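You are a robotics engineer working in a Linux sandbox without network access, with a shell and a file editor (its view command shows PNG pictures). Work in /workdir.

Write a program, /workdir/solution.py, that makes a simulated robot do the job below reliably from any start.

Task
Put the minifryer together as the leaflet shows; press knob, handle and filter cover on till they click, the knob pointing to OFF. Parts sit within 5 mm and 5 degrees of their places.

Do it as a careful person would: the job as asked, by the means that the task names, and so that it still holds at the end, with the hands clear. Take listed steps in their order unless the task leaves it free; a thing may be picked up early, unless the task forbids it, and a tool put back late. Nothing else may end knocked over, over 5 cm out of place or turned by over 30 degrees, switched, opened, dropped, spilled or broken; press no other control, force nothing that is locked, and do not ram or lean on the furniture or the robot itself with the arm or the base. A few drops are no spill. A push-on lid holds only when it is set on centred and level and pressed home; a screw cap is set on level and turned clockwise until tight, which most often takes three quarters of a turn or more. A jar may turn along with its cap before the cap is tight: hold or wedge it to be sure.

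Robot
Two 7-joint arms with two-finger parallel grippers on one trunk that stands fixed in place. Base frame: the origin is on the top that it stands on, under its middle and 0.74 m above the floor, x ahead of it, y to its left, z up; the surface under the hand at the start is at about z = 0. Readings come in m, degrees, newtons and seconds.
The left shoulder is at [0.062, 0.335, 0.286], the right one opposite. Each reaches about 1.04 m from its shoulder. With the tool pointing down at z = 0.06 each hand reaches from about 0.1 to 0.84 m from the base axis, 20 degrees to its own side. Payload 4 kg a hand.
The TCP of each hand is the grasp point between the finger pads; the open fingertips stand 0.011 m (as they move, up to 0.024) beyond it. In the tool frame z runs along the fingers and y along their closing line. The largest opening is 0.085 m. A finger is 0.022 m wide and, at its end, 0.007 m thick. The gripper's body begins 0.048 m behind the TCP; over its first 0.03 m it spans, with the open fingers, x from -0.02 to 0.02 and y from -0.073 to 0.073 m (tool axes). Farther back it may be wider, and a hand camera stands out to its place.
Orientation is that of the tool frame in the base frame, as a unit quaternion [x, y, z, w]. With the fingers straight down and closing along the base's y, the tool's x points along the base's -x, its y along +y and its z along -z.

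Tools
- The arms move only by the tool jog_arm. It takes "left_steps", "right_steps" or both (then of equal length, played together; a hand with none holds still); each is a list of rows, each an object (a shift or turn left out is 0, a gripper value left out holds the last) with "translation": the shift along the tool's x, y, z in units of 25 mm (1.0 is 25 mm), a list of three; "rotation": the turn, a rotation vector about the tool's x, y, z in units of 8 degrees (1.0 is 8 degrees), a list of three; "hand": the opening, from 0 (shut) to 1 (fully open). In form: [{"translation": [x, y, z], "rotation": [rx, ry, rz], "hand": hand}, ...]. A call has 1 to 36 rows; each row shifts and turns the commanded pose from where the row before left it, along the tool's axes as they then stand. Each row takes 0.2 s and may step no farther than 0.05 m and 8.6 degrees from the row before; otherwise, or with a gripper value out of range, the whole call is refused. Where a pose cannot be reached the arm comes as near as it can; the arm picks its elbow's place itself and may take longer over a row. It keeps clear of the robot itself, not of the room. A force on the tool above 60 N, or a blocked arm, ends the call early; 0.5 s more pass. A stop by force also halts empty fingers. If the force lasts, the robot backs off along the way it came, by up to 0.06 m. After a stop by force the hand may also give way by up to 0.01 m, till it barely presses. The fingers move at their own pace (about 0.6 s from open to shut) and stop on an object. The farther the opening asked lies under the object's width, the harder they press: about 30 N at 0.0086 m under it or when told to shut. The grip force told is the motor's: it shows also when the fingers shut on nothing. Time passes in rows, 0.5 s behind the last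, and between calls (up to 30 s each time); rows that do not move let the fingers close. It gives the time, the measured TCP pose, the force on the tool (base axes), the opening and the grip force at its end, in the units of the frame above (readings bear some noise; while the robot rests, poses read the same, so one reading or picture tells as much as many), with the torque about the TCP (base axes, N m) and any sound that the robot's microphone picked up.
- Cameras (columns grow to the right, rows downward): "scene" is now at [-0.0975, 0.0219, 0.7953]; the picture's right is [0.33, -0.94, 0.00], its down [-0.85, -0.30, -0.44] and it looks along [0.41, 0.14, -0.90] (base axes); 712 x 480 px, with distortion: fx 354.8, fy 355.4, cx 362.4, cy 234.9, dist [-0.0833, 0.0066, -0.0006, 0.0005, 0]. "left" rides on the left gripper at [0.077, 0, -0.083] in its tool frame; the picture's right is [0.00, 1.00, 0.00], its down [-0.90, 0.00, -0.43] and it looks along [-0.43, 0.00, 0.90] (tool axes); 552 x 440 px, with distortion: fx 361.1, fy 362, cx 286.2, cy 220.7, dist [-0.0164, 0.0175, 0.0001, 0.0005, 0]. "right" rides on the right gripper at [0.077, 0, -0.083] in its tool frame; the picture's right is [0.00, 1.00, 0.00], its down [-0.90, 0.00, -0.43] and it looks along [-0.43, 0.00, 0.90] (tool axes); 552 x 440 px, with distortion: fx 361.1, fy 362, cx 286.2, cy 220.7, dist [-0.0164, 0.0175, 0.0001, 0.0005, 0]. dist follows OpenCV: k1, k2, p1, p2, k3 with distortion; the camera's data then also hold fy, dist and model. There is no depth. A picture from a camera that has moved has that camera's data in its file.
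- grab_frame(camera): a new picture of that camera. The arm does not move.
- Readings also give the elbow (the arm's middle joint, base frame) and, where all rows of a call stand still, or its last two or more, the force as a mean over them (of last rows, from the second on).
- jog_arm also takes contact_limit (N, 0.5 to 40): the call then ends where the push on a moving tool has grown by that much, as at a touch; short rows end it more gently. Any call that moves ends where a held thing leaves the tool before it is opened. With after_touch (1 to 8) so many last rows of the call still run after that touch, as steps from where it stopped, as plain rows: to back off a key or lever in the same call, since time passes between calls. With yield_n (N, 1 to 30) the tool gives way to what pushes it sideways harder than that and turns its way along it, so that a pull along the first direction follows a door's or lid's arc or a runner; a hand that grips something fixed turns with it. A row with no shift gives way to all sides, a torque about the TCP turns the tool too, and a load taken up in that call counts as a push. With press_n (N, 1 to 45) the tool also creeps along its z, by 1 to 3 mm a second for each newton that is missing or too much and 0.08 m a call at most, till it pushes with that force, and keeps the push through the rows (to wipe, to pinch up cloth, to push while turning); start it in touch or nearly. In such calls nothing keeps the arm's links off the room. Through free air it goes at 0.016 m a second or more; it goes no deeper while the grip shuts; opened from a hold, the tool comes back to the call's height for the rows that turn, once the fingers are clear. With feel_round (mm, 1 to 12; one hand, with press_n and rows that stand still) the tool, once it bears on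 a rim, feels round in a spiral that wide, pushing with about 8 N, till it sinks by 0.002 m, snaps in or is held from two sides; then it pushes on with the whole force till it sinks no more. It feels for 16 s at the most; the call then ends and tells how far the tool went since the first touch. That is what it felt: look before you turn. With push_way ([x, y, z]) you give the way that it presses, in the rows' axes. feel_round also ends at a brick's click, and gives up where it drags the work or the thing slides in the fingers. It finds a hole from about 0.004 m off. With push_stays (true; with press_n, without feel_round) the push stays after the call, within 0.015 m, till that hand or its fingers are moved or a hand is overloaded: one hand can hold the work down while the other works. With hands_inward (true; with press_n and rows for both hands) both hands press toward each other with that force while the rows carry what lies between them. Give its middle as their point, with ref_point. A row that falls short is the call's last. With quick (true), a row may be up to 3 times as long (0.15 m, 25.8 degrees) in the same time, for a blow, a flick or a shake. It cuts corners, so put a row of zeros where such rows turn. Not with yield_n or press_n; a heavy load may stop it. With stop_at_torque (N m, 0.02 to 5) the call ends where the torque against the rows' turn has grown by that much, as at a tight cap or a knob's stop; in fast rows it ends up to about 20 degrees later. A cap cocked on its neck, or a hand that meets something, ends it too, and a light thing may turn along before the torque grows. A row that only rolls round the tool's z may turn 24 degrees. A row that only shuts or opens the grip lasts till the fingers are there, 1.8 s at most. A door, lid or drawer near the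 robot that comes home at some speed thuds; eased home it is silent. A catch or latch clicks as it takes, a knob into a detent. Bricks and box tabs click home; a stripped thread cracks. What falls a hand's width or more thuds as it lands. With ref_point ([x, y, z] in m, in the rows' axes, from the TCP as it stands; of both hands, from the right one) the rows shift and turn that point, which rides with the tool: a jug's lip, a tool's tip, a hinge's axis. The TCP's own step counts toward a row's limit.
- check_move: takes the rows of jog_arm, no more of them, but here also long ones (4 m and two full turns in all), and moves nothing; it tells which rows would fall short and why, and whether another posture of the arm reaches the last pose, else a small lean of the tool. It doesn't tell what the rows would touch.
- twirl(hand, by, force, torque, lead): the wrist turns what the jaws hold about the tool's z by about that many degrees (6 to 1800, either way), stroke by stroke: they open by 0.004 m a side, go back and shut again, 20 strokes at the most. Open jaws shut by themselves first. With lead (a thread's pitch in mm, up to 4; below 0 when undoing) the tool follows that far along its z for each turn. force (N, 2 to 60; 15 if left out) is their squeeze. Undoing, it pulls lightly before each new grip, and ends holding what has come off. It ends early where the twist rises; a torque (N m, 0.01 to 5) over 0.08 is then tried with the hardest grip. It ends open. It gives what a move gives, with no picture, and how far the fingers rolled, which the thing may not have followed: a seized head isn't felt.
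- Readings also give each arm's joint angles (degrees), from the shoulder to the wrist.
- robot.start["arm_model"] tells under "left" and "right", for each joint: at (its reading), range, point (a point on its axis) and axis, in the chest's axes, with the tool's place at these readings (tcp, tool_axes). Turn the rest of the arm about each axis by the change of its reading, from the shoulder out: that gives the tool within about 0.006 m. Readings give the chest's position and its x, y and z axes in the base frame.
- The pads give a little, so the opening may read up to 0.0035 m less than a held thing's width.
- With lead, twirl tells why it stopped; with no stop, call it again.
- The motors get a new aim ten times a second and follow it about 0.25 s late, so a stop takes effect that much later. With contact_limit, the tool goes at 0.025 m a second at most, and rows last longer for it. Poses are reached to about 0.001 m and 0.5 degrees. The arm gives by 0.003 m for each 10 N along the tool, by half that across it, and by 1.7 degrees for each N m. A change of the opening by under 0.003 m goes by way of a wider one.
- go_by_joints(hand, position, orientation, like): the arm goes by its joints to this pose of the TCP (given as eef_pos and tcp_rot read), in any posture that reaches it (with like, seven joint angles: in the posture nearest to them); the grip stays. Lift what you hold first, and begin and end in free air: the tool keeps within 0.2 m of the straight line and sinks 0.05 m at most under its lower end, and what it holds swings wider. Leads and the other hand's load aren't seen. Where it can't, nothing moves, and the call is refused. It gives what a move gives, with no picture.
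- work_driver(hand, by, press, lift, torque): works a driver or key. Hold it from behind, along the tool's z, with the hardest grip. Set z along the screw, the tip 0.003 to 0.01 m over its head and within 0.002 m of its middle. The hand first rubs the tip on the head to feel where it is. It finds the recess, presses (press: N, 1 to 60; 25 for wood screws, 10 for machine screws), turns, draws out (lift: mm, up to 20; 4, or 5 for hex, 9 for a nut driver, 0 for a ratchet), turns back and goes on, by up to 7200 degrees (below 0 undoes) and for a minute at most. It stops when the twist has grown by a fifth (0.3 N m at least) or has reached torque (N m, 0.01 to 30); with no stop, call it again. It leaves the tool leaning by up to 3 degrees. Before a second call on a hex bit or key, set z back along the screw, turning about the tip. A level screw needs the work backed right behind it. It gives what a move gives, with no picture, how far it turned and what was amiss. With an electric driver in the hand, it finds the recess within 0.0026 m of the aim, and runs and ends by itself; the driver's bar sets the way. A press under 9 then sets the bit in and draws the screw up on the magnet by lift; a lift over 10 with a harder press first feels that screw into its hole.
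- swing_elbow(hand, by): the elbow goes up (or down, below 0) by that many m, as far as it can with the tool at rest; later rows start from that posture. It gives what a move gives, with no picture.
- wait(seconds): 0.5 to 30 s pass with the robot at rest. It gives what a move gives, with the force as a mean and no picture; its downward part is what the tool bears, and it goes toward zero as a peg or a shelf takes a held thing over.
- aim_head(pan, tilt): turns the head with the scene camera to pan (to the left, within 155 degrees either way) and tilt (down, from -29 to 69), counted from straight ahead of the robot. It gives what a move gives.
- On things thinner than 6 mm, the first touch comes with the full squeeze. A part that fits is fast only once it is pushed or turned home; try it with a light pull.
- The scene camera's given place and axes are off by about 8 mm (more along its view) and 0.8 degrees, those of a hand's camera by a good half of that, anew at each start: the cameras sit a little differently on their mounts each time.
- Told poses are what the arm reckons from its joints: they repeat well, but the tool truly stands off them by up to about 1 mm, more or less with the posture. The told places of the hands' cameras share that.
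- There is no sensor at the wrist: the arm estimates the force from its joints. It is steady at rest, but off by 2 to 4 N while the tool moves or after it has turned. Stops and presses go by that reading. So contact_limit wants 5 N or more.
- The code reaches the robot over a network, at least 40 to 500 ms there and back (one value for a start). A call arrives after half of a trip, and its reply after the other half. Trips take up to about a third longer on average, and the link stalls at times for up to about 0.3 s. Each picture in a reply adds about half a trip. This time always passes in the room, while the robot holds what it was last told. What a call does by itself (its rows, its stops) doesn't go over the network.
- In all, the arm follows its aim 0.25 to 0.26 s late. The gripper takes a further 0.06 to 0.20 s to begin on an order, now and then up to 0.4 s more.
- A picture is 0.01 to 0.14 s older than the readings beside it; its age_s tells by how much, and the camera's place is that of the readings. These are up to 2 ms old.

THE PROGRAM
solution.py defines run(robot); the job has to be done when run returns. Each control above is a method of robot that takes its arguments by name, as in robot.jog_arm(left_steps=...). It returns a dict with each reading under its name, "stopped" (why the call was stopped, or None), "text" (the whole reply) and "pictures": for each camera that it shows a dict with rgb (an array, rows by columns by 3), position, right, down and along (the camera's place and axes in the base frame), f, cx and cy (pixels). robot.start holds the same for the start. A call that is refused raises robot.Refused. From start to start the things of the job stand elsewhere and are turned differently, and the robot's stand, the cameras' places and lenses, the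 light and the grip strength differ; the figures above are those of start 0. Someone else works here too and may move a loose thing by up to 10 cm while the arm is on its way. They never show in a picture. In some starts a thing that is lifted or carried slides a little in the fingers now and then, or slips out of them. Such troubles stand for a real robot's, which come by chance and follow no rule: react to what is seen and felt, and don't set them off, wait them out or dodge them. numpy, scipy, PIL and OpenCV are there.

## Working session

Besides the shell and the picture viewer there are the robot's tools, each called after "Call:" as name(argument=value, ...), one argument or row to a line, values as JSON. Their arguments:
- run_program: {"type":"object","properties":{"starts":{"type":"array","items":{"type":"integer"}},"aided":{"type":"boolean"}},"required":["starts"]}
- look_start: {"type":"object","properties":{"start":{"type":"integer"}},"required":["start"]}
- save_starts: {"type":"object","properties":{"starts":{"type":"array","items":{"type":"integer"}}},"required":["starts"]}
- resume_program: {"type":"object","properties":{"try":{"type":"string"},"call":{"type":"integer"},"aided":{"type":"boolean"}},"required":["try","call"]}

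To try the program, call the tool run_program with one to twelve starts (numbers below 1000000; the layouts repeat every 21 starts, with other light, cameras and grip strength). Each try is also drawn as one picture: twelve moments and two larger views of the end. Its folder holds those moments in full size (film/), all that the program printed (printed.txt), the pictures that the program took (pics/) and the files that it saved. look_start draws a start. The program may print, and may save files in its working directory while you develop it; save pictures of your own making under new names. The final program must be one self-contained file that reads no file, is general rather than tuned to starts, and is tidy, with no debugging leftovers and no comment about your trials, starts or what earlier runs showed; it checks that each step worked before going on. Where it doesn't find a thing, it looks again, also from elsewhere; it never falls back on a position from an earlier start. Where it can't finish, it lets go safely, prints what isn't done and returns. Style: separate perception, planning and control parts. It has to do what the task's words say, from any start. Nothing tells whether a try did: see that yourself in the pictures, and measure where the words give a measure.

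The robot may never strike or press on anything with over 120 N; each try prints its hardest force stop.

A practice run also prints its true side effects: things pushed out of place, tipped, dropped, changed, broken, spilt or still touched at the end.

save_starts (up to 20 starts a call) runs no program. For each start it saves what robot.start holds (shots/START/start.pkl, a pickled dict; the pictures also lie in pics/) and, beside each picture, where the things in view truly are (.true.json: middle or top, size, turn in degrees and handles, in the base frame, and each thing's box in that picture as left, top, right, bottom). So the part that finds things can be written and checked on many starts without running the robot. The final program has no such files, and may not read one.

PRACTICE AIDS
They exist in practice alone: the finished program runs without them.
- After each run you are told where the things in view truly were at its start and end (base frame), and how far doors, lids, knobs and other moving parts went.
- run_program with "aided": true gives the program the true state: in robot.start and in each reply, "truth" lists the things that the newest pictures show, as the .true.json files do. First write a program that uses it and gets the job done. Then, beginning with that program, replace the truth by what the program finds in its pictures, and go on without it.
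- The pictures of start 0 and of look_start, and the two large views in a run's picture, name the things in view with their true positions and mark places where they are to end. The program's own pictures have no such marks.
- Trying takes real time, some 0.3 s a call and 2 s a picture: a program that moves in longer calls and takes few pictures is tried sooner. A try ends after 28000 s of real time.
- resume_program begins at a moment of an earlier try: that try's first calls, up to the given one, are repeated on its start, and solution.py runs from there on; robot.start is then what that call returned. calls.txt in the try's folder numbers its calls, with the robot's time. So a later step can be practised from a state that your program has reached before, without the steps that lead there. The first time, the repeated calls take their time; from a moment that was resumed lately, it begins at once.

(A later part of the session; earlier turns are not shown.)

```bash
cd /workdir; cat src/20_view.py src/21_fit.py src/22_calibrate.py
```

```text
# ======================================================================
# Perception
# ======================================================================

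# Rows: brightness, redness and blueness from red, green and blue.
CHANNELS = np.float32([[0.3, 0.5, 0.2], [0.8, -0.6, -0.2], [-0.4, -0.2, 0.6]])
BLOOM = 0.7  # how much the bright side of a blurred edge spills over the dark one


class View:
    """A picture with its camera's pose, its lens and its gradients."""

    def __init__(self, picture, hand, opening):
        self.rgb = np.ascontiguousarray(picture["rgb"], np.uint8)
        self.hand, self.opening = hand, opening
        self.focal = np.array([picture["f"], picture.get("fy", picture["f"])])
        self.centre = np.array([picture["cx"], picture["cy"]])
        self.distortion = np.array(picture.get("dist", np.zeros(5)), float)
        axes = np.array([picture["right"], picture["down"], picture["along"]]).T
        self.told = pose(Rotation.from_matrix(axes).as_matrix(), picture["position"])
        self.tool = self.told @ inverse(CAMERA_MOUNT)
        self.colours = cv2.GaussianBlur(self.rgb.astype(np.float32) @ CHANNELS.T, (0, 0), 0.7)
        self.slopes = [cv2.Scharr(self.colours, -1, *order, scale=1 / 32) for order in ((1, 0), (0, 1))]
        self.grain = max(0.25, float(np.median(np.abs(self.slopes[0][..., 0]))))
        self.correct(np.eye(4))

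    def correct(self, mount_error):
        """Takes the camera's true seat into account and masks out the hand's own fingers."""
        self.pose = self.told @ mount_error
        fingers = self.silhouette(gripper_boxes(self.opening)[:FINGER_BOXES], self.tool)
        self.free = cv2.erode(255 - fingers, np.ones((7, 7), np.uint8), borderValue=0)

    def unmasked(self):
        """This view with nothing masked out, and the fingers as a (shape, pose) pair that may hide things."""
        view, fingers = copy(self), Shape(0)
        view.free = cv2.erode(np.full_like(self.free, 255), np.ones((7, 7), np.uint8), borderValue=0)
        for corners in gripper_boxes(self.opening + 3 * MM)[:FINGER_BOXES]:
            fingers.box(*corners.T / MM)
        return view, (fingers, self.tool)

    def silhouette(self, boxes, frame):
        mask = np.zeros(self.rgb.shape[:2], np.uint8)
        for pixels, depth in zip(*self.project(apply(frame, box_corners(boxes)))):
            if depth.min() > 0.005:
                cv2.fillConvexPoly(mask, cv2.convexHull(np.round(pixels).astype(np.int32)), 255)
        return mask

    @cached_property
    def red(self):
        """A mask of the pixels on or beside something red."""
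        red, green, blue = cv2.split(cv2.GaussianBlur(self.rgb.astype(np.float32), (0, 0), 1))
        mask = np.minimum(red - 2 * green + blue, red - blue) > 0.18 * (red + 30)
        return cv2.dilate(np.uint8(255 * mask), None, iterations=2)

    @cached_property
    def edges(self):
        """The pixels on edges, their rays, the rays one pixel on along each edge, and their qualities."""
        strongest = np.argmax(self.slopes[0] ** 2 + self.slopes[1] ** 2, axis=2)[..., None]
        dx, dy = (np.take_along_axis(slope, strongest, axis=2)[..., 0] for slope in self.slopes)
        floor = 2 * self.grain + 0.01 * self.colours[..., 0]
        rows, columns = np.nonzero(cv2.Canny(*(np.int16(100 * d / floor) for d in (dx, dy)), 60, 120, L2gradient=True))
        pixels, along = np.c_[columns, rows], np.c_[dy[rows, columns], -dx[rows, columns]]
        quality = dot(along, along) / (dot(along, along) + floor[rows, columns] ** 2)
        return pixels, self.rays(pixels), self.rays(pixels + unit(along)), quality

    def project(self, points):
        """The pixels and depths of points given in the base frame."""
        local = (points - self.pose[:3, 3]) @ self.pose[:3, :3]
        flat = local[..., :2] / np.maximum(local[..., 2:], 1e-3)
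        x, y = flat[..., 0], flat[..., 1]
        k1, k2, p1, p2, _ = self.distortion
        r2 = np.minimum(x * x + y * y, 2.0)
        radial = 1 + k1 * r2 + k2 * r2 * r2
        near = r2 < 2.0
        bent = np.stack([x * radial + near * (2 * p1 * x * y + p2 * (r2 + 2 * x * x)),
                         y * radial + near * (2 * p2 * x * y + p1 * (r2 + 2 * y * y))], axis=-1)
        return bent * self.focal + self.centre, local[..., 2]

    def rays(self, pixels):
        """The directions of pixels in the camera's frame."""
        lens = np.array([[self.focal[0], 0, self.centre[0]], [0, self.focal[1], self.centre[1]], [0, 0, 1]])
        flat = cv2.undistortPoints(np.array(pixels, float).reshape(-1, 1, 2), lens, self.distortion)[:, 0]
        return np.c_[flat, np.ones(len(flat))]

    def sees(self, points):
        pixels, depth = self.project(points)
        return (sample(self.free, pixels) == 255) & (depth > 0.02)


def sample(image, pixels):
    """The image's values at an array of pixels; zero outside it."""
    grid = np.clip(pixels, -9, 30000).astype(np.float32)
    if grid.size == 0:
        return np.zeros(pixels.shape[:-1] + image.shape[2:], image.dtype)
    values = cv2.remap(image, grid if grid.ndim == 3 else grid[None], None, cv2.INTER_LINEAR)
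    return values.reshape(pixels.shape[:-1] + image.shape[2:])


class Trace:
    """The edges that a shape at a given pose should show in one view.

    others lists the (shape, pose) pairs that may hide it.
    """

    def __init__(self, view, shape, frame, others=()):
        self.view = view
        eye = apply(inverse(frame), view.pose[:3, 3])
        points, outward, look, shows = shape.contours(eye)
        index = np.flatnonzero(shows)
        hidden = rays_blocked(eye, points[index], shape.boxes) & shape.opaque
        hidden &= shape.edges["owner"][index, None] != np.arange(len(shape.boxes))
        index = index[~hidden.any(axis=1)]
        self.unhidden = len(index)
        index = index[view.sees(apply(frame, points[index]))]
        for other, place in others:
            into = inverse(place) @ frame
            ends = apply(into, eye), apply(into, points[index])
            halo = span(other.halo)[:, None]
            if rays_blocked(*ends, other.bounds[None] + halo).any():
                index = index[~rays_blocked(*ends, other.boxes[other.opaque] + halo).any(axis=1)]
        self.index, self.points, self.look = index, points[index], look[index]
        kind = shape.edges["kind"][index]
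        self.glossy = np.where((kind == OUTLINE) & (self.look == DARK), 0.4, 0.0)  # black may outshine its ground
        self.weight = np.where(kind == WIRE, 0.25, 1.0)  # highlights blur a wire's edges
        self.pixels = view.project(apply(frame, self.points))[0]
        moved = view.project(apply(frame, self.points[:, None] + 1e-5 * np.eye(3)))[0]
        flow = (moved - self.pixels[:, None]) / 1e-5
        along = np.einsum("nij,ni->nj", flow, shape.edges["tangent"][index])
        self.normals = unit(along[:, ::-1] * (1, -1))
        self.normals[dot(np.einsum("nij,ni->nj", flow, outward[index]), self.normals) < 0] *= -1
        push = np.einsum("nij,nj->ni", flow, self.normals)
        self.jacobian = np.c_[push, np.cross(self.points, push)]
        self.slack = np.hypot(0.95, 0.4 * MM * np.linalg.norm(push, axis=1))  # pixels

    def search(self, reach, keep=4):
        """The offsets (pixels) and qualities (0 to 1) of the best matching edges across each sample."""
        offsets = np.arange(-reach - 1, reach + 2, 1.0)
        pixels = self.pixels[:, None] + offsets[:, None] * self.normals[:, None]
        slope_x, slope_y = (sample(slope, pixels) for slope in self.view.slopes)
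        nx, ny = self.normals.T[:, :, None, None]
        across, along = slope_x * nx + slope_y * ny, slope_y * nx - slope_x * ny
        look = self.look[:, None]
        strength = np.choose(look, [np.linalg.norm(across, axis=2), across[..., 0], -across[..., 0],
                                    -across[..., 1], across[..., 1]])
        strength = np.maximum(strength, -self.glossy[:, None] * strength)
        skew = np.choose(look, [np.linalg.norm(along, axis=2)] + 2 * [along[..., 0]] + 2 * [along[..., 1]])
        before, peak, after = strength[:, :-2], strength[:, 1:-1], strength[:, 2:]
        valid = (peak > before) & (peak >= after) & (peak > 2.5 * self.view.grain)
        valid &= (np.abs(skew[:, 1:-1]) < 0.6 * peak) & (sample(self.view.free, pixels[:, 1:-1]) == 255)
        valid &= (look != RED) | (sample(self.view.red, pixels[:, 1:-1]) > 0)
        light = sample(self.view.colours, pixels)[..., 0]
        profile = np.log(np.maximum(strength, 0.1))
        bend = np.minimum(np.diff(profile, 2), -0.15)
        profile += BLOOM * np.log(light + 14)
        place = offsets[1:-1] + np.clip(0.5 * (profile[:, :-2] - profile[:, 2:]) / bend, -1.5, 1.5)
        peak = np.where(valid, peak, 0)
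        floor = 2 * self.view.grain + 0.01 * light[:, 1:-1]
        quality = peak ** 2 / (peak ** 2 + floor ** 2) * np.sqrt(peak / (peak.max(axis=1, keepdims=True) + 1e-6))
        best = np.argsort(-quality, axis=1)[:, :keep]
        return np.take_along_axis(place, best, axis=1), np.take_along_axis(quality, best, axis=1)


def match(places, qualities, expected, blur):
    """For each sample, the likeliest edge offset near the expected one, and the trust in it."""
    weights = qualities * np.exp(-0.5 * ((places - expected[:, None]) / blur) ** 2)
    total = weights.sum(axis=1)
    return dot(weights, places) / (total + 1e-9), total / (total + 0.15)


@dataclass
class Fit:
    frame: np.ndarray
    score: float  # the share of the expected edges that were found
    cover: float  # how much of the shape was in sight, counted in whole views

    @property
    def evidence(self):
        return self.score * min(1.0, self.cover / 0.6)

    @property
    def proof(self):
        """The score, as far as two views bear it out."""
        return self.score * min(1.0, self.cover / 1.7)


WIDE = ((16, 6.0), (10, 3.0), (5, 1.5), (3, 0.9), (3, 0.7))  # search reach and tolerance, in pixels
CLOSE = WIDE[1:]
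FINE = WIDE[2:]


def prior(shifts, turns, about=np.eye(4)):
    """The stiffness that lets a pose be off by so many mm along, and degrees round, the axes of about."""
    axes = about[:3, :3].T
    carry = np.block([[axes, np.cross(about[:3, 3], axes)], [np.zeros((3, 3)), axes]])
    carry /= np.r_[np.multiply(shifts, MM), np.radians(turns)][:, None]
    return carry.T @ carry


def upright_prior(across, height, tilt, yaw):
    return prior((across, across, height), (tilt, tilt, yaw))


def traces_of(shape, frame, views, others):
    some = apply(frame, shape.edges["point"][::5])
    traces = [Trace(view, shape, frame, others) for view in views if view.sees(some).any()]
    return [trace for trace in traces if len(trace.index)]


def judge(shape, frame, views, others=()):
    found, whole = [], 1
    for trace in traces_of(shape, frame, views, others):
        places, qualities = trace.search(3)
        found.extend((qualities * np.exp(-0.5 * (places / trace.slack[:, None]) ** 2)).max(axis=1))
        whole = max(whole, trace.unhidden)
    return Fit(frame, float(np.sum(found)) / (len(found) + 5), len(found) / whole)


def fit_edges(shape, guess, views, stiffness, others=(), schedule=CLOSE):
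    """Moves a shape from the guess till its edges lie on those of the views."""
    frame = guess
    for reach, blur in schedule:
        traces = traces_of(shape, frame, views, others)
        if not traces:
            break
        jacobian = np.concatenate([trace.jacobian for trace in traces])
        weight = np.concatenate([trace.weight for trace in traces]) / max(blur, 1.0) ** 2
        places, qualities = (np.concatenate(found) for found in zip(*(trace.search(reach) for trace in traces)))
        away, step = step_between(guess, frame), np.zeros(6)
        for tolerance in blur * np.linspace(1.3, 0.9, 6):
            offsets, trust = match(places, qualities, jacobian @ step, tolerance)
            weighted = jacobian.T * trust * weight
            step = np.linalg.solve(weighted @ jacobian + stiffness, weighted @ offsets - stiffness @ away)
        frame = frame @ nudge(step)
    return judge(shape, frame, views, others)


def best_of(fits):
    return max(fits, key=lambda fit: fit.evidence, default=Fit(np.eye(4), 0, 0))


def best_fit(shape, guesses, *arguments):
    return best_of(fit_edges(shape, guess, *arguments) for guess in guesses)


MOUNT_PRIOR = upright_prior(6, 6, 0.7, 0.7)
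ARM_PRIOR = upright_prior(0.35, 0.35, 0.03, 0.03)  # how far the told pose of a single picture is off


def calibrate(views, things, mounts, schedule=CLOSE):
    """Fits the cameras' mount errors and the poses of things, given as (shape, pose, prior), to the views.

    Returns the new poses and mount errors.
    """
    hands = list(mounts)
    priors = [MOUNT_PRIOR] * len(hands) + [ARM_PRIOR] * len(views) + [thing[2] for thing in things]
    stiffness = block_diag(*priors)
    state = np.zeros((len(priors), 6))
    mount_errors, view_errors, steps = np.split(state, [len(hands), len(hands) + len(views)])
    mount_errors[:] = list(mounts.values())
    for reach, blur in schedule:
        placed = [(shape, frame @ nudge(step)) for (shape, frame, _), step in zip(things, steps)]
        terms = []
        for v, view in enumerate(views):
            hand = hands.index(view.hand)
            view.correct(nudge(mount_errors[hand] + view_errors[v]))
            for t, (shape, frame) in enumerate(placed):
                trace = Trace(view, shape, frame, placed[:t] + placed[t + 1:])
                if len(trace.index) >= 10:
                    local = inverse(view.pose) @ frame
                    push = trace.jacobian[:, :3] @ local[:3, :3].T
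                    camera = -np.c_[push, np.cross(apply(local, trace.points), push)]
                    blocks = np.array([hand, len(hands) + v, len(hands) + len(views) + t])
                    columns = (6 * blocks[:, None] + np.arange(6)).ravel()
                    terms.append((columns, np.c_[camera, camera, trace.jacobian], trace.weight, trace.search(reach)))
        change = np.zeros(state.size)
        for tolerance in blur * np.linspace(1.3, 0.9, 6):
            normal, pull = stiffness.copy(), -stiffness @ state.ravel()
            for columns, jacobian, weight, found in terms:
                offsets, trust = match(*found, jacobian @ change[columns], tolerance)
                weighted = jacobian.T * trust * weight / max(blur, 1.0) ** 2
                normal[np.ix_(columns, columns)] += weighted @ jacobian
                pull[columns] += weighted @ offsets
            change = np.linalg.solve(normal, pull)
        state += change.reshape(-1, 6)
    for view, error in zip(views, view_errors):
        view.correct(nudge(mount_errors[hands.index(view.hand)] + error))
    return [frame @ nudge(step) for (_, frame, _), step in zip(things, steps)], dict(zip(hands, mount_errors))
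```

```bash
cd /workdir; cat src/23_find.py src/24_scene.py src/30_arm.py
```

```text
TABLE = np.array([[-0.03, -0.8, 0.004], [0.72, 0.85, 0.004]])  # two corners of the area where things are looked for
BINS = 12  # edge directions told apart


def edge_map(view, keep, height, corner, size, cell):
    """For each direction, a plan of where the view shows such an edge, taken to lie at this height."""
    _, *rays, quality = (values[keep] for values in view.edges)
    eye, rays = view.pose[:3, 3], [ray @ view.pose[:3, :3].T for ray in rays]
    here, ahead = (eye[:2] + ray[:, :2] * (height - eye[2]) / np.minimum(ray[:, 2:], -1e-3) for ray in rays)
    cells = np.round((here - corner) / cell).astype(int)
    inside = np.all((cells >= 0) & (cells < size), axis=1)
    direction = np.arctan2(*(ahead - here)[inside].T[::-1]) / np.pi * BINS
    maps = np.zeros((BINS, *size), np.uint8)
    for rounding in (np.floor, np.ceil):
        maps[(rounding(direction).astype(int) % BINS, *cells[inside].T)] = 100 * quality[inside]
    maps = np.array([cv2.dilate(layer, None) for layer in maps])
    maps = np.array([np.maximum(layer, cv2.dilate(layer, None) // 2) for layer in maps], np.int16)
    clutter = maps.sum(axis=0, dtype=np.int16) // BINS
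    return np.concatenate([maps - clutter, [np.minimum(clutter, 60) - 40]])


def propose(shape, view, others, rest, floor, count=3):
    """The poses, resting so on that floor, at which the shape's upper edges agree best with one view."""
    cell = 4 * MM if np.ptp(shape.bounds, axis=0).max() > 0.12 else 2 * MM
    resting, outline, directions = shape.top_view(rest)
    points, ground = np.concatenate([outline, apply(resting, shape.mesh)]), floor[0, 2]
    heights = np.round(points[:, 2] / (2 * cell)) * 2 * cell + ground
    pad = int(np.linalg.norm(points[:, :2], axis=1).max() / cell) + 2
    grid = np.stack(np.meshgrid(*(np.arange(*ends, 0.02) for ends in floor.T[:2]), [heights.mean()]), -1).reshape(-1, 3)
    seen = grid[view.sees(grid) & (np.linalg.norm(grid - view.pose[:3, 3], axis=1) < 0.8), :2]
    if not len(seen):
        return []
    covered = 255 - view.free
    for other, place in others:
        tops = apply(place, box_corners(other.boxes))[..., 2].max(axis=1)
        covered |= view.silhouette(other.boxes[tops > ground + 3 * MM], place)
    covered = cv2.dilate(covered, None, iterations=2)
    if np.mean(shape.edges["look"] == RED) > 0.5:
        covered |= ~view.red
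    keep = covered.T[tuple(view.edges[0].T)] == 0
    corner = seen.min(axis=0) - 0.02
    rows, columns = size = ((np.ptp(seen, axis=0) + 0.04) / cell).astype(int)
    maps = {z: edge_map(view, keep, z, corner - pad * cell, size + 2 * pad, cell) for z in set(heights)}
    best, best_yaw = np.zeros(size, np.int16), np.zeros(size, np.float32)
    for yaw in np.linspace(0, 360, 3 * pad + 8, endpoint=False):
        offsets = np.round(apply(turn(Z, yaw), points)[:, :2] / cell).astype(int) + pad
        layers = list(np.round((directions + yaw) / 180 * BINS).astype(int) % BINS) + [BINS] * len(shape.mesh)
        total = np.zeros(size, np.int16)
        for (x, y), layer, z in zip(offsets, layers, heights):
            total += maps[z][layer, x:x + rows, y:y + columns]
        best_yaw[total > best] = yaw
        best = np.maximum(best, total)
    found = []
    for _ in range(count):
        x, y = np.unravel_index(best.argmax(), size)
        frame = shift(*(corner + cell * np.array([x, y])), ground) @ turn(Z, best_yaw[x, y]) @ resting
        found.append(Fit(frame, best[x, y] / 100 / len(outline), 1))
        best[max(x - 8, 0):x + 9, max(y - 8, 0):y + 9] = 0
    return found


def candidates(shape, views, others, stiffness, rest=(0, 0), floor=TABLE):
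    """Fits of the shape, resting about so on that floor, wherever the views suggest it."""
    proposals = [fit for view in views for fit in propose(shape, view, others, rest, floor)]
    proposals.sort(key=lambda fit: -fit.score)
    return [fit_edges(shape, proposal.frame, views, stiffness, others) for proposal in proposals[:10]]


def find(shape, views, others, stiffness=upright_prior(4, 4, 5, 5)):
    """The best fit of a shape that stands on the table."""
    return best_of(candidates(shape, views, others, stiffness))


def orient(shape, frame, views, others, step, roll=0):
    """The best fit among the shape's turns round its middle, which may look much alike."""
    middle = shift(*shape.bounds.mean(axis=0))
    guesses = [frame @ middle @ turn(Y, roll) @ turn(Z, yaw) @ inverse(middle) for yaw in range(0, 360, step)]
    return best_fit(shape, guesses, views, upright_prior(3, 3, 5, 10), others)


AROUND = np.array([(0, 0), (4, 4), (-4, 4), (-4, -4), (4, -4)])  # first guesses, in mm from where a thing should be


def nearest_twin(part, frame, like):
    return min((frame @ turn(Z, twin) for twin in part.twins), key=lambda twin: gap(twin, like)[1])


class Scene:
    """Where things stand, as far as the pictures have told."""

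    def __init__(self, shoulders):
        self.stand = stand_shape(list(shoulders.values()))
        self.mounts = {side: np.zeros(6) for side in shoulders}
        self.places = {}
        self.fryer = [HOUSING]  # the parts that are together
        self.boards = []
        self.bounds = np.zeros((2, 3))  # of all the places where parts were seen

    def others(self, *parts):
        things = [(other.shape, place) for other, place in self.places.items() if other not in parts]
        return things + [(self.stand, np.eye(4))]

    def seat(self, part):
        """Where the part belongs, given where its host stands."""
        return level(self.places[part.host] @ part.seat)

    def home(self, part):
        """Where the part belongs, given where the housing stands."""
        return level(self.places[HOUSING]) if part is HOUSING else self.home(part.host) @ part.seat

    def misfit(self, part, seat):
        """The step from the seat to where the part is."""
        return step_between(seat, nearest_twin(part, self.places[part], seat))

    def seated(self, part):
        limits = np.r_[np.array([10, 10, 3]) * MM, np.radians([3.5, 3.5, 10])]
        return np.all(np.abs(self.misfit(part, self.seat(part))) < limits)

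    def astray(self, part):
        """How far the middle of a seated part is from its home, with a degree counted as a millimetre."""
        misfit, middle = self.misfit(part, self.home(part)), part.shape.bounds.mean(axis=0)
        return max(np.linalg.norm((apply(nudge(misfit), middle) - middle)[:2]), abs(np.degrees(misfit[5])) * MM)

    def overhung(self, part, place):
        """Whether a part that lies there would be under the handle, or nearly, when its own turn comes."""
        shadow = HANDLE.shape.bounds[None] + np.outer((-1, 1), Z)
        return part in AFTER_HANDLE and separation(shadow, self.home(HANDLE), part.shape.boxes, place) < 0.045

    def support(self, part, frame, margin=0.0):
        """The height of the surface under a part, or None if the part lies across the edge of a board."""
        footprint = part.shape.bounds[None] + np.outer((-1, 1), (margin, margin, 0.05))
        for board, place in self.boards:
            if separation(footprint, level(frame), board.boxes, place) < 0:
                overhang = np.abs(extent(footprint, inverse(place) @ level(frame))) - board.bounds[1]
                return BOARD_THICKNESS if overhang[:, :2].max() < 0 else None
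        return 0.0

    def settled(self, part, frame):
        """The pose at which a part seen at frame can rest, and the prior that keeps it resting."""
        height = self.support(part, frame, -1 * MM)
        if height is None or abs(frame[2, 3] - height) > 4 * MM or tilt_of(frame) > 15:
            return frame, upright_prior(5, 5, 5, 5)
        x, y, _ = apply(frame, part.shape.bounds[1] * Z)  # the top is seen best
        return shift(x, y, height) @ turn(Z, yaw_of(frame)), upright_prior(5, 0.3, 0.05, 5)

    def survey(self, views):
        """Calibrates the hands' cameras, and finds the parts and the boards that they may lie on."""
        self.places, self.boards = {}, []
        for part in PLAINEST_FIRST[:3]:
            others = self.others()
            fits = [orient(part.shape, find(part.shape, [view], others).frame, [view], others, 90) for view in views]
            fit = max(fits, key=lambda fit: fit.score * fit.cover)
            if fit.evidence > part.threshold:
                self.places[part] = fit.frame
        marks = [(part.shape, place, upright_prior(10, 10, 5, 5)) for part, place in self.places.items()]
        _, self.mounts = calibrate(views, marks, self.mounts, WIDE[:1] + WIDE)
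        self.places = {}
        for part in PLAINEST_FIRST:
            self.locate(part, views)
        for board in board_shape(330), board_shape(300):
            fit = find(board, views, self.others() + self.boards, upright_prior(4, 4, 0.1, 3))
            if fit.evidence > 0.58:
                self.boards.append((board, shift(z=-fit.frame[2, 3]) @ level(fit.frame)))
        marks = [(part.shape, *self.settled(part, place)) for part, place in self.places.items()]
        places, self.mounts = calibrate(views, marks, self.mounts, FINE)
        self.places = dict(zip(self.places, places))

    def locate(self, part, views):
        """Looks for a part that stands on the table."""
        others = self.others(part)
        fit = orient(part.shape, find(part.shape, views, others).frame, views, others, part.lookalike)
        if fit.evidence > part.threshold:
            self.accept(part, fit, views)

    def find_fallen(self, part, views):
        """Fits of a part that may lie anyhow and anywhere, the best first."""
        others, seat = self.others(part), self.seat(part)
        floors = [TABLE] + [apply(place, other.floor * Z) + np.outer((-0.09, 0.09), X + Y)
                            for other, place in self.places.items() if other.floor]
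        fits = [fit for rest in ((0, 0), *part.rests) for floor in floors
                for fit in candidates(part.shape, views, others, upright_prior(5, 5, 12, 12), rest, floor)]
        guesses = [seat @ shift(x * MM, y * MM, z) for x, y in AROUND for z in (0, part.entry)]
        fits.append(best_fit(part.shape, guesses, views, upright_prior(4, 4, 5, 5), others))
        fits.sort(key=lambda fit: -fit.proof)
        fits += [orient(part.shape, fit.frame, views, others, part.lookalike, roll)
                 for fit in fits[:2] for roll in (range(0, 360, 90) if part.rests else (0,))]
        return sorted(fits, key=lambda fit: -(fit.proof > part.threshold) - fit.evidence - 0.01 * fit.frame[2, 2])

    def accept(self, part, fit, views):
        """Enters a part that was found."""
        if self.boards:
            guess, stiffness = self.settled(part, fit.frame)
            resting = fit_edges(part.shape, guess, views, stiffness, self.others(part))
            fit = resting if resting.score > fit.score - 0.06 else fit
        self.places[part] = fit.frame
        low, high = extent(part.shape.boxes, fit.frame)
        self.bounds = np.minimum(self.bounds[0], low), np.maximum(self.bounds[1], high)

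    def track(self, part, views, across=1.5, yaw=3):
        """Refines the place of a part, which may be off by so many mm and degrees; tells whether it still stands there."""
        place = self.places[part]
        stiffness = upright_prior(across, across / 4, 0.2 + tilt_of(place) / 4, yaw)
        fit = fit_edges(part.shape, place, views, stiffness, self.others(part))
        if fit.cover < 0.1:
            return True
        if fit.score < 0.85 * part.threshold:
            return False
        self.places[part] = fit.frame
        return True

    def body(self, parts):
        """The shape of parts that move as one, in the frame of the first."""
        frame = self.places[parts[0]]
        return merge([(part.shape, nearest_twin(part, self.places[part], frame)) for part in parts], frame)

    def put(self, parts, frame):
        first = self.places[parts[0]]
        self.places.update({part: frame @ nudge(step_between(first, self.places[part])) for part in parts})

    def track_fryer(self, views, follow=True):
        """Follows the parts that are together as one body; tells whether they are about where they were."""
        whole, frame, others = self.body(self.fryer), self.places[HOUSING], self.others(*self.fryer)
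        fit = fit_edges(whole, frame, views, upright_prior(1, 0.2, 0.02, 0.5), others, FINE)
        if fit.cover < 0.2:
            return True
        guesses = [frame @ shift(x * MM, y * MM) for x, y in AROUND[:1 if fit.score > 0.55 else None] * 2]
        moved = best_fit(whole, guesses, views, upright_prior(4, 0.2, 0.02, 2), others)
        fit = moved if moved.score > fit.score + 0.06 / min(fit.cover, 1) else fit
        if follow and fit.score > 0.33:
            self.put(self.fryer, fit.frame)
        return fit.score > 0.33

    def locate_fryer(self, views):
        """Looks for the parts that are together anywhere in the views; tells whether they were found."""
        whole, others = self.body(self.fryer), self.others(*self.fryer)
        fit = orient(whole, find(whole, views, others, upright_prior(4, 4, 1, 4)).frame, views, others, 90)
        if fit.evidence > 0.4:
            guess, stiffness = self.settled(HOUSING, fit.frame)
            self.put(self.fryer, fit_edges(whole, guess, views, stiffness, others).frame)
        return fit.evidence > 0.4

    def track_seated(self, parts, views):
        """Sees where parts that move as one have come to lie near their seat; tells whether they were seen."""
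        whole, left, others = self.body(parts), self.places[parts[0]], self.others(*parts)
        seat = nearest_twin(parts[0], self.seat(parts[0]), left)
        guesses = [seat @ shift(x * MM, y * MM) for x, y in AROUND] + [seat @ turn(Z, yaw) for yaw in (-5, 5)]
        fit = best_fit(whole, guesses, views, upright_prior(3, 0.3, 0.1, 2), others)
        askew = best_fit(whole, [left, fit.frame, seat @ shift(z=7 * MM)], views, upright_prior(4, 6, 6, 4), others)
        fit = askew if askew.score > fit.score + 0.06 else fit
        self.put(parts, fit.frame)
        return fit.score > 0.7 * parts[0].threshold

    def inspect(self, part, views):
        """Sees how a part sits that has just been put on the fryer; tells whether both were seen."""
        parts = [part]
        if part is HANDLE:
            parts.insert(0, BASKET)
            self.places[BASKET] = level(self.places[HANDLE]) @ inverse(HANDLE.seat)
        for _ in range(2):
            seen = self.track_fryer(views)
            if parts[0].host is not HOUSING:
                self.track(part.host, views)
            seen &= self.track_seated(parts, views)
        return seen

    def track_held(self, part, held, view):
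        """The pose in the tool frame of a part in the fingers, which was last at held; None if it is not seen."""
        pads = shift(z=fingertip(view.opening) - 8 * MM)
        view, fingers = view.unmasked()
        others, about = self.others(part) + [fingers], inverse(held) @ pads
        best = fit_edges(part.shape, view.tool @ held, [view], prior((1, 1, 0.3), (0.7, 1, 1), about), others, FINE)
        slides = [(0, 0, 0)]
        if best.score < part.threshold:
            slides = itertools.product((0, -7, 7), (0, 7), (0, -10, 10))
        for x, z, swing in slides:
            guess = view.tool @ pads @ shift(x * MM, 0, z * MM) @ turn(Y, swing) @ inverse(about)
            fit = fit_edges(part.shape, guess, [view], prior((4, 1.5, 4), (3, 6, 3), about), others, WIDE)
            fit.score -= 0.03 + 2 * gap(fit.frame, view.tool @ held)[0]  # the longer a slide, the rarer
            best = max(best, fit, key=lambda fit: fit.score)
        if best.score < 0.6 * part.threshold:
            return None
        self.places[part] = best.frame
        return inverse(view.tool) @ best.frame


# ======================================================================
# Planning
# ======================================================================

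class Arm:
    """The kinematics of one arm, with its elbow kept upright over the line from shoulder to wrist."""

    def __init__(self, model, chest):
        self.limits = np.array(model["range"])
        frame, points, axes = chest, [], []
        for point, axis, angle in zip(np.array(model["point"]), unit(np.array(model["axis"])), model["at"]):
            points.append(apply(frame, point))
            axes.append(frame[:3, :3] @ axis)
            frame = frame @ shift(*point) @ turn(axis, -angle) @ shift(*-point)
        # With all joints at zero the arm stands straight up, and its axes lie along z and y by turns.
        self.upright = frame @ pose(Rotation.from_matrix(np.array(model["tool_axes"]).T).as_matrix(), model["tcp"])
        self.signs = np.sign(np.sum(axes, axis=1))
        self.shoulder = np.r_[points[0][:2], points[1][2]]
        self.upper, self.fore = points[3][2] - points[1][2], points[5][2] - points[3][2]
        self.offset = points[5][1] - self.shoulder[1]
        self.wrist_in_tool = np.append(apply(inverse(self.upright), points[5]), 1)

    def reach(self, tools):
        """From the shoulder to the wrist."""
        return tools[..., :3, :] @ self.wrist_in_tool - self.shoulder

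    def tool(self, joints):
        """The tool pose at these joint angles."""
        swing, pitch, _, elbow, *wrist = joints * self.signs
        frame = shift(*self.shoulder) @ turn(Z, swing) @ turn(Y, pitch) @ shift(0, self.offset, self.upper)
        frame = frame @ turn(Y, elbow) @ shift(z=self.fore) @ turn(Z, wrist[0]) @ turn(Y, wrist[1]) @ turn(Z, wrist[2])
        return frame @ pose(self.upright[:3, :3]) @ shift(*-self.wrist_in_tool[:3])

    def solve(self, tools):
        """For tool poses: the joint angles, and their margins (degrees; below 0 if out of reach)."""
        tools = np.array(tools)
        x, y, z = self.reach(tools).T
        out = np.sqrt(np.maximum(x * x + y * y - self.offset ** 2, 1e-6))
        cosine = (out * out + z * z - self.upper ** 2 - self.fore ** 2) / (2 * self.upper * self.fore)
        elbow = np.arccos(np.clip(cosine, -1, 1))
        swing = np.arctan2(y, x) - np.arctan2(self.offset, out)
        pitch = np.arctan2(out, z) - np.arctan2(self.fore * np.sin(elbow), self.upper + self.fore * np.cos(elbow))
        forearm = Rotation.from_euler("ZY", np.c_[swing, pitch + elbow])
        wrist = forearm.inv().as_matrix() @ tools[:, :3, :3] @ self.upright[:3, :3].T
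        angles = np.c_[swing, pitch, 0 * swing, elbow, np.arctan2(wrist[:, 1, 2], wrist[:, 0, 2]),
                       np.arccos(np.clip(wrist[:, 2, 2], -1, 1)), np.arctan2(wrist[:, 2, 1], -wrist[:, 2, 0])]
        angles = wrap(np.degrees(angles))
        joints = angles * self.signs
        room = np.minimum(joints - self.limits[:, 0], self.limits[:, 1] - joints)
        room[:, 3] = np.minimum(4 * room[:, 3], angles[:, 3] - 12)  # neither folded nor straight
        room[:, 5] = np.minimum(room[:, 5], angles[:, 5] - 5)
        return joints, room.min(axis=1)
```

```bash
cd /workdir; cat src/31_plan.py src/32_righting.py src/40_hand.py
```

```text
TABLE_TOP = np.array([[[-1, -2, -0.1], [2, 2, -2 * MM]]])
PERCH_HEIGHT = 0.31  # from here an empty hand may travel by its joints
LOW_CARRY = 0.06  # the least height at which a part is carried
STAND_OFF = 0.07  # how far before a grip the hand stops to look
RELAY_COST = 4  # of laying a part down in between to take it anew


@dataclass
class Plan:
    """How one hand brings a part to a goal."""
    side: str
    grip: Grip
    goal: np.ndarray  # the part's pose at the end
    cost: float
    seats: bool  # whether the goal is the part's seat
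    then: "Plan" = None  # what the other hand does with it, if the goal is in the air


def raised(frame, height):
    return shift(z=max(height - frame[2, 3], 0)) @ frame


class Planner:
    """Chooses the hand, the grip and the route for a part, given where the other things stand."""

    def __init__(self, arms, part, scene, penalties):
        self.arms, self.part, self.scene, self.penalties = arms, part, scene, penalties
        self.things = [(shape.boxes, place) for shape, place in scene.others(part)]
        boards = [(shape.boxes, shift(z=-2 * MM) @ place) for shape, place in scene.boards]
        self.obstacles = self.things + boards + [(TABLE_TOP, np.eye(4))]
        self.extents = np.array([extent(*obstacle) for obstacle in self.obstacles])
        self.unknown = self.beyond(*scene.bounds)
        self.clear_height = max(extent(*thing)[1][2] for thing in self.things[:-1]) + 0.022

    @staticmethod
    def beyond(low, high):
        """Boxes for the space beside and behind the parts, where walls or the leaning leaflet may be."""
        room = Shape(1)
        room.box(span(2000), (max(470, high[1] / MM + 70), 2000), span(2000))
        room.box(span(2000), (min(-470, low[1] / MM - 120), -2000), span(2000))
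        for x, z in ((540, 60), (580, 120), (620, 180), (660, 240), (700, 280), (740, 2000)):
            room.box((x, 2000), span(2000), (-2000, z))
        return room.boxes

    def clearance(self, boxes, frames):
        """How near the boxes come to anything at these poses, up to 0.05 m."""
        corners = np.concatenate([extent(boxes, frame) for frame in frames])
        gaps = np.maximum(self.extents[:, 0] - corners.max(axis=0), corners.min(axis=0) - self.extents[:, 1])
        near = itertools.compress(self.obstacles, gaps.max(axis=1) < 0.05)
        return min([separation(boxes, frame, *obstacle) for obstacle in near for frame in frames] + [0.05])

    def trespass(self, boxes, frames):
        return max(0, -min(separation(boxes, frame, self.unknown, np.eye(4)) for frame in frames))

    def overhead(self, tool):
        """The pose above this one at which an empty hand is clear of everything."""
        return raised(tool, self.clear_height + 0.03)

    def column(self, tool):
        """Poses on the way straight up from this one."""
        return [raised(tool, z) for z in np.linspace(tool[2, 3], self.overhead(tool)[2, 3], 8)[1:]]

    def way_out(self, tool, grip):
        """The cost of lifting the part from this tool pose, and the pose from which it goes straight up."""
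        for cost, back in ((0, 0), (0.5, STAND_OFF)):
            tools = self.column(tool @ shift(z=-back))
            if min(self.clearance(gripper_boxes(grip.width), tools),
                   self.clearance(self.part.shape.boxes, tools @ inverse(grip.hold))) > 4 * MM:
                return cost, tool @ shift(z=-back)
        return 8, tool

    def perch(self, side, tool):
        """A pose high above this one and well within the arm's reach."""
        reach = self.arms[side].reach(tool) * (1, 1, 0)
        return raised(shift(*unit(reach) * min(0.58 - np.linalg.norm(reach), 0)) @ tool, PERCH_HEIGHT)

    def vantages(self, side, tool, point):
        """Two poses high in the air, and as near the tool's as may be, from which the hand's camera sees the point."""
        arm, hand, down = self.arms[side], gripper_boxes(FULL_OPENING), turn(Y, 180)
        eye, sight = (down @ CAMERA_MOUNT)[:3, [3, 2]].T
        height = PERCH_HEIGHT + 0.03 - point[2]
        aside = shift(sight[0] / sight[2] * (height + eye[2]) - eye[0], 0, height) @ down
        for lean in (0, 10, 20, 30):
            tipped = shift(*point) @ turn(unit(np.cross(point - arm.shoulder, Z)), lean)
            poses = [raised(tipped @ turn(Z, yaw) @ aside, PERCH_HEIGHT) for yaw in range(0, 360, 20)]
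            joints, margins = arm.solve(poses + [tool])
            good = [i for i, at in enumerate(poses)
                    if margins[i] > 10 and not self.trespass(hand, [at]) and self.clearance(hand, [at]) > 0.04]
            pairs = [(a, b) for a in good for b in good if 50 < gap(poses[a], poses[b])[1] < 90]
            if pairs:
                best = min(pairs, key=lambda pair: np.abs(np.diff(joints[[-1, *pair]], axis=0)).sum())
                return [poses[i] for i in best]
        return []

    def lifted(self, tool, hold):
        """The pose above this one at which the hand and the part in it are clear of everything."""
        lowest = min(extent(self.part.shape.boxes, tool @ inverse(hold))[0][2], extent(gripper_boxes(0), tool)[0][2])
        return shift(z=max(self.clear_height - lowest, 0)) @ tool

    def lowered(self, side, tools, hold):
        """A way at the clear height, brought as low as the things near it allow if the part could roll away."""
        if not self.part.rolls:
            return tools
        hand, load = gripper_boxes(FULL_OPENING), self.part.shape.bounds[None] + np.outer((-0.06, 0.06), X + Y)
        dense = [a @ nudge(step_between(a, b) * i / 3) for a, b in zip(tools, tools[1:]) for i in range(3)] + tools[-1:]

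        def free(tool):
            room = min(separation(load, level(tool @ inverse(hold)), *thing) for thing in self.things[:-1])
            return room > 0.02 and self.clearance(hand, [tool]) > 0.02

        sinks = [next((sink for sink in np.arange(self.clear_height - LOW_CARRY, 0, -0.01) if free(shift(z=-sink) @ tool)), 0)
                 for tool in dense]
        low = [shift(z=-min(sinks[max(i - 1, 0):i + 2])) @ tool for i, tool in enumerate(dense)]
        return low if self.strain(side, low[:1] + low) < np.inf else tools

    def sweeps(self, side, start, end, hold):
        """Ways from one tool pose to another that swing round the shoulder and keep the part level."""
        arm = self.arms[side]
        joints = arm.solve([start, end])[0]
        first, last = (np.array([np.hypot(x, y), np.arctan2(y, x), z]) for x, y, z in
                       (tool[:3, 3] - arm.shoulder for tool in (start, end)))
        places = [tool @ inverse(hold) for tool in (start, end)]
        tilts = [step_between(level(place), place) for place in places]
        spin = np.diff(joints * arm.signs, axis=0)[0] @ (1, 0, 0, 0, -0.6, 0, -1)
        spin += wrap(yaw_of(places[1]) - yaw_of(places[0]) - spin)
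        middle = np.array([0.35, -0.4 * np.sign(arm.shoulder[1]), max(first[2], last[2])])
        for stops in ([], [(middle, 0), (middle, 1)], [(middle, 0.2), (middle, 0.8)], [(middle, 0.5)]):
            knots = np.array([np.r_[polar, share] for polar, share in [(first, 0), *stops, (last, 1)]])
            tools = [start]
            for a, b in zip(knots, knots[1:]):
                count = int(np.abs((b - a) / (0.08, 0.17, 0.08, 20 / (abs(spin) + 1))).max()) + 1
                for radius, azimuth, z, share in np.linspace(a, b, count + 1)[1:]:
                    tilt = tilts[1] + (tilts[0] - tilts[1]) * max(1 - len(tools) / 4, 0)
                    axes = (turn(Z, yaw_of(places[0]) + share * spin) @ nudge(tilt) @ hold)[:3, :3]
                    tools.append(pose(axes, arm.shoulder + (radius * np.cos(azimuth), radius * np.sin(azimuth), z)))
            yield tools[:-1] + [end]

    def swing(self, side, start, end, hold):
        """The way from one tool pose to another on which the joints turn evenly, however the part tips."""
        first, last = self.arms[side].solve([start, end])[0]
        postures = np.linspace(first, last, int(np.abs(last - first).max() / 12) + 2)
        return [self.lifted(self.arms[side].tool(joints), hold) for joints in postures]

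    def strain(self, side, tools):
        """The cost of following these tool poses, by how near the arm comes to its limits."""
        joints, margins = self.arms[side].solve(tools)
        if margins.min() < 3 or np.abs(np.diff(joints, axis=0)).max() > 100:
            return np.inf
        return max(0, 25 - margins.min()) ** 2 / 120

    def route(self, side, start, end, hold, width):
        """The cost and the tool poses of the best way to carry the part between two lifted poses."""
        hand, load, best = gripper_boxes(width), self.part.shape.boxes, (np.inf, None)
        for tools in self.sweeps(side, start, end, hold):
            cost = self.strain(side, tools) + 0.02 * len(tools)
            places = [tool @ inverse(hold) for tool in tools]
            cost += 100 * (self.trespass(hand, tools) + self.trespass(load, places) - self.trespass(load, places[:1]))
            if cost < best[0] and min(self.clearance(hand, tools), self.clearance(load, places)) > 0.012:
                best = cost, tools
        return best

    def cost_at(self, side, tool, grip, short=0.0):
        """The cost of bringing the open hand down to this pose, or to so far short of it, and away again."""
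        tool = shift(z=short) @ tool
        near = tool @ shift(z=-STAND_OFF)
        way = [tool, tool @ shift(z=-STAND_OFF / 2), near, self.overhead(near), self.perch(side, near)]
        cost = self.strain(side, way)
        if cost == np.inf:
            return cost
        hand = gripper_boxes(min(grip.width + 2 * grip.play, FULL_OPENING))
        fingers = min(self.clearance(boxes[:TIP_BOXES], way[:1]) for boxes in (hand, gripper_boxes(grip.width)))
        body = min(self.clearance(hand[TIP_BOXES:], way[:3]), self.clearance(hand, self.column(near)))
        if fingers < 0 or body < 2 * MM:
            return np.inf
        return cost + 100 * self.trespass(hand, way) + 300 * max(12 * MM - body, 0) + 1000 * max(3 * MM - fingers, 0)

    def ways_to_take(self, place, grips):
        costs = {(side, grip): grip.cost + self.penalties[side, grip] + self.cost_at(side, place @ grip.take, grip)
                 for side, grip in grips}
        return {(side, grip): cost + self.way_out(place @ grip.take, grip)[0]
                for (side, grip), cost in costs.items() if cost < np.inf}

    def ways_to_leave(self, goals, grips, seats):
        plans = [Plan(side, grip, goal, self.cost_at(side, goal @ grip.leave, grip, self.part.drop + 8 * MM), seats)
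                 for side, grip in grips for goal in goals]
        return [plan for plan in plans if plan.cost < np.inf]

    def join(self, place, takes, leaves, limit):
        """The cheapest plan, under the limit, that joins a way to take the part with a way to leave it."""
        best = None
        options = [replace(plan, cost=plan.cost + takes.get((plan.side, plan.grip), np.inf)) for plan in leaves]
        for plan in sorted(options, key=lambda option: option.cost):
            if plan.cost >= limit - 0.2:
                break
            grip = plan.grip
            ends = (self.lifted(tool, grip.hold) for tool in (place @ grip.take, plan.goal @ grip.hold))
            plan.cost += self.route(plan.side, *ends, grip.hold, grip.width)[0]
            if plan.cost < limit:
                best, limit = plan, plan.cost
        return best

    @cached_property
    def free_spots(self):
        """Poses on the table, with room round them, at which the part could be laid down."""
        bounds = self.part.shape.bounds
        middle, radius = shift(*-bounds.mean(axis=0)[:2]), np.linalg.norm(np.ptp(bounds, axis=0)[:2]) / 2
        probe, spots = np.array([[[0, 0, 0.012], [0, 0, 0.3]]]), []
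        for x, y in itertools.product(np.arange(0.18, 0.47, 0.03), np.arange(-0.6, 0.61, 0.03)):
            free = min(separation(probe, shift(x, y), *thing) for thing in self.things + [(self.unknown, np.eye(4))])
            if free > radius:
                spots.append((min(free - radius, 0.07) - 0.1 * np.hypot(2 * (x - 0.36), y), x, y))
        poses, chosen = [], []
        for _, *spot in sorted(spots, reverse=True):
            if len(chosen) < 4 and all(np.hypot(*np.subtract(spot, other)) > 0.12 for other in chosen):
                frames = [shift(*spot) @ turn(Z, yaw) @ middle for yaw in range(0, 360, 45)]
                heights = [self.scene.support(self.part, frame, 5 * MM) for frame in frames]
                flat = [shift(z=height) @ frame for frame, height in zip(frames, heights)
                        if height is not None and not self.scene.overhung(self.part, frame)]
                poses += flat
                chosen += [spot] * bool(flat)
        return poses

    def plan(self, place, seat):
        """The best plan that takes the part to its seat, or to a spot from which that is easy; else None."""
        grips = list(itertools.product(self.arms, self.part.grips))
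        takes = self.ways_to_take(place, grips)
        seatings = self.ways_to_leave([seat @ turn(Z, twin) for twin in self.part.twins],
                                      [(side, grip) for side, grip in grips if grip.seats], True)
        best = self.join(place, takes, seatings, np.inf)
        easiest = sorted(takes, key=takes.get)[:6]
        for spot in self.free_spots if takes else ():
            limit = (best.cost if best else np.inf) - RELAY_COST
            if takes[easiest[0]] + 1 > limit:
                break
            again = self.ways_to_take(spot, {(plan.side, plan.grip) for plan in seatings})
            second = self.join(spot, again, seatings, limit - takes[easiest[0]])
            first = second and self.join(place, takes, self.ways_to_leave([spot], easiest, False), limit - second.cost)
            if first:
                best = replace(first, cost=first.cost + second.cost + RELAY_COST)
        return best

    def plan_aside(self, place):
        """The best plan that lays the part down where there is room; else None."""
        takes = self.ways_to_take(place, itertools.product(self.arms, self.part.grips))
        return self.join(place, takes, self.ways_to_leave(self.free_spots, sorted(takes, key=takes.get)[:6], False), np.inf)

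    def plan_slide(self, place, seat):
        """The best plan that takes hold of a part on its host, to slide it to the middle of its seat; else None."""
        plans = [Plan(side, replace(grip, take=grip.leave, hold=grip.leave), nearest_twin(self.part, seat, place),
                      grip.cost + self.penalties[side, grip] + self.cost_at(side, place @ grip.leave, grip, 8 * MM), True)
                 for side in self.arms for grip in self.part.grips if grip.seats]
        return min((plan for plan in plans if plan.cost < np.inf), key=lambda plan: plan.cost, default=None)


MEETING_POINTS = (0.38, 0, 0.42), (0.44, 0, 0.38)  # where one hand may pass a part to the other
PASSING_ROOM = 0.13  # how far a hand stands back before it takes a part over, or after it has let go


def makeshift_grips(part, place):
    """Grips for a part that lies anyhow: across those of its faces that stand about upright."""
    boxes, grips = part.shape.boxes, []
    ground = extent(boxes, place)[0][2]
    for (point, normal, width), side, lean in itertools.product(part.holds, (1, -1), range(-45, 46, 15)):
        across, width = side * place[:3, :3] @ normal, width * MM
        if abs(across[2]) > 0.5:
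            continue
        along = unit(across * across[2] - Z)
        axes = pose(np.c_[np.cross(across, along), across, along], apply(place, np.multiply(point, MM))) @ turn(Y, lean)
        for depth in np.arange(12, -3, -2) * MM:
            tool = axes @ shift(z=depth - fingertip(width))
            if (extent(gripper_boxes(width), tool)[0][2] > ground + 2.5 * MM
                    and separation(gripper_boxes(width + 2 * Grip.play), tool, boxes, place) > 1 * MM):
                cost = (lean / 25) ** 2 + 8 * across[2] ** 2 + 60 * (12 * MM - depth)
                grips.append(Grip(*[inverse(place) @ tool] * 3, width, cost, seats=False))
                break
    return grips


class RightingPlanner(Planner):
    """Plans how a part that has fallen over, or lies in a tight spot, is stood upright where there is room."""

    def ways_to_stand(self, grips):
        """For each hand and grip that can stand the part upright, the cheapest plan."""
        slanted = [(side, grip) for side, grip in grips if grip.take[2, 2] < -0.6]
        plans = sorted(self.ways_to_leave(self.free_spots, slanted, False), key=lambda plan: -plan.cost)
        return {(plan.side, plan.grip): plan for plan in plans}

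    def meeting(self, side, grip, then):
        """The cheapest plan that holds the part out for the other hand."""
        room = min(separation(gripper_boxes(a), grip.take, gripper_boxes(b), then.grip.take)
                   for a, b in ((grip.width, then.grip.width), (grip.width, FULL_OPENING), (FULL_OPENING, then.grip.width)))
        best = Plan(side, grip, np.eye(4), np.inf, False)
        if room < 4 * MM or grip.take[:3, 2] @ then.grip.take[:3, 2] > 0.1:
            return best
        across = unit(self.arms[then.side].shoulder - self.arms[side].shoulder)
        facing = Rotation.align_vectors([across], [grip.take[:3, 2] - then.grip.take[:3, 2]])[0].as_matrix()
        between = pose(facing) @ shift(*-(grip.take + then.grip.take)[:3, 3] / 2)
        for point, roll in itertools.product(MEETING_POINTS, range(0, 360, 30)):
            goal = shift(*point) @ turn(across, roll) @ between
            ways = [[goal @ one.take, goal @ one.take @ shift(z=-PASSING_ROOM)] for one in (grip, then.grip)]
            cost = self.strain(side, ways[0]) + self.strain(then.side, ways[1]) + 100 * max(0.015 - room, 0)
            if cost < best.cost and min(self.clearance(gripper_boxes(FULL_OPENING), ways[0] + ways[1]),
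                                        self.clearance(self.part.shape.boxes, [goal])) > 0.04:
                best = Plan(side, grip, goal, cost, False, then)
        return best

    def plan_righting(self, place):
        """The best plan that stands the part upright, with one hand or else with both; None if there is none."""
        takes = self.ways_to_take(place, itertools.product(self.arms, makeshift_grips(self.part, place)))
        plans = [replace(plan, cost=plan.cost + takes[key]) for key, plan in self.ways_to_stand(takes).items()]
        best = min(plans, key=lambda plan: plan.cost, default=None)
        standings = self.ways_to_stand(itertools.product(self.arms, makeshift_grips(self.part, np.eye(4))))
        pairs = [(takes[side, grip] + then.grip.cost + then.cost + RELAY_COST, side, grip, then)
                 for side, grip in takes for then in standings.values() if then.side != side]
        for cost, *pair in sorted(pairs, key=lambda pair: pair[0]):
            if best and cost > best.cost - 0.3:
                break
            plan = self.meeting(*pair)
            if plan.cost + cost < (best.cost if best else np.inf):
                best = replace(plan, cost=plan.cost + cost)
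        return best


# ======================================================================
# Control
# ======================================================================

MOST_ROWS = 36
FREE_PACE, CARRY_PACE, GENTLE_PACE, TOUCH_PACE = 0.04, 0.025, 0.01, 0.004  # metres a row
TOUCH = 8  # newtons


class Setback(Exception):
    """Something did not go as planned; the step may be tried again."""


class Moved(Setback):
    """A thing is no longer where it was seen."""


class DeadEnd(Exception):
    """The job cannot be finished."""


class Hand:
    """One arm with its gripper and its camera."""

    def __init__(self, robot, side):
        self.robot, self.side, self.reply = robot, side, robot.start
        chest = pose(np.array(robot.start["chest axes"]).T, robot.start["chest position"])
        self.arm = Arm(robot.start["arm_model"][side], chest)
        self.bias = np.zeros(3)  # from the told place of the tool to the one that its camera is told by
        self.mount_error = np.eye(4)  # of its camera
        self.clicked = False

    def call(self, control, **arguments):
        try:
            self.reply = getattr(self.robot, control)(**arguments)
        except self.robot.Refused as refusal:
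            raise Setback(f"the {self.side} arm refused: {refusal}") from refusal
        self.clicked |= any(sound in str(self.reply.get("heard")) for sound in ("snap", "click"))
        return self.reply["stopped"]

    def jog(self, rows, **options):
        return self.call("jog_arm", **{f"{self.side}_steps": rows}, **options)

    @property
    def tool(self):
        axes = Rotation.from_quat(self.reply[f"{self.side}_tcp_rot"]).as_matrix()
        return pose(axes, self.reply[f"{self.side}_eef_pos"] + self.bias)

    @property
    def width(self):
        return float(np.clip(self.reply[f"{self.side}_width"], 0, FULL_OPENING))

    def picture(self):
        self.call("wait", seconds=0.5)
        view = View(self.robot.grab_frame(camera=self.side)["pictures"][self.side], self.side, self.width)
        view.correct(self.mount_error)
        self.bias = self.bias + view.tool[:3, 3] - self.tool[:3, 3]
        return view

    def picture_from(self, tool):
        self.travel(tool)
        return self.picture()

    def follow(self, goals, pace, **options):
        """Moves the tool along straight lines through the goals; returns why it was stopped, or None."""
        poses = [self.tool]
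        for goal in goals:
            start, (distance, angle) = poses[-1], gap(poses[-1], goal)
            count = int(max(distance / pace, angle / min(280 * pace, 8))) + 1
            poses += [start @ nudge(step_between(start, goal) * (i + 1) / count) for i in range(count)]
        steps = [step_between(a, b) for a, b in zip(poses, poses[1:])]
        rows = [{"translation": (step[:3] / 0.025).tolist(), "rotation": (np.degrees(step[3:]) / 8).tolist()}
                for step in steps]
        for first in range(0, len(rows), MOST_ROWS):
            stopped = self.jog(rows[first:first + MOST_ROWS], **options)
            if stopped:
                return stopped
        return None

    def move(self, *goals, pace=FREE_PACE):
        """Moves through free air, and checks that the tool arrived."""
        for _ in range(2):
            stopped = self.follow(goals, pace)
            if stopped:
                raise Setback(f"the {self.side} arm was stopped: {stopped}")
            distance, angle = gap(self.tool, goals[-1])
            if distance < 3 * MM and angle < 1.5:
                return
            if distance > 0.03:
                break
            goals = goals[-1:]
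        raise Setback(f"the {self.side} arm fell short of its goal by {distance / MM:.0f} mm and {angle:.0f} degrees")

    def feel_to(self, *goals, limit=TOUCH):
        """Moves slowly through the goals; tells whether it ended early at a touch."""
        return bool(self.follow(goals, TOUCH_PACE, contact_limit=limit))

    def travel(self, goal):
        """Brings the hand from one pose high in the air to another, if need be by way of a third."""
        if max(gap(self.tool, goal) / np.array([0.005, 2])) < 1:
            return
        for x, z in ((0.4, 0.15), (0.5, 0.1), (0.3, 0.25), (0.4, 0.2)):
            if self.swing_to(goal):
                return
            halfway = shift(*self.arm.shoulder + (x, 0, z)) @ turn(Y, 180)
            if not self.swing_to(halfway):
                self.move(raised(self.tool, halfway[2, 3]), halfway)
        raise Setback(f"the {self.side} arm finds no way")

    def swing_to(self, goal):
        """Goes by the joints, and ends with the elbow upright; tells whether the arm found a way."""
        try:
            stopped = self.call("go_by_joints", hand=self.side, position=goal[:3, 3].tolist(),
                                orientation=Rotation.from_matrix(goal[:3, :3]).as_quat().tolist(),
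                                like=self.arm.solve([goal])[0][0].tolist())
        except Setback:
            return False
        if stopped:
            raise Setback(f"the {self.side} arm was stopped: {stopped}")
        return True

    def open(self, width):
        self.jog([{"hand": min(width / FULL_OPENING, 1.0)}, {}, {}])

    def press(self, force, **options):
        """Pushes straight down with the force."""
        self.jog([{}] * 8, press_n=force, push_way=(-self.tool[2, :3]).tolist(), **options)
```

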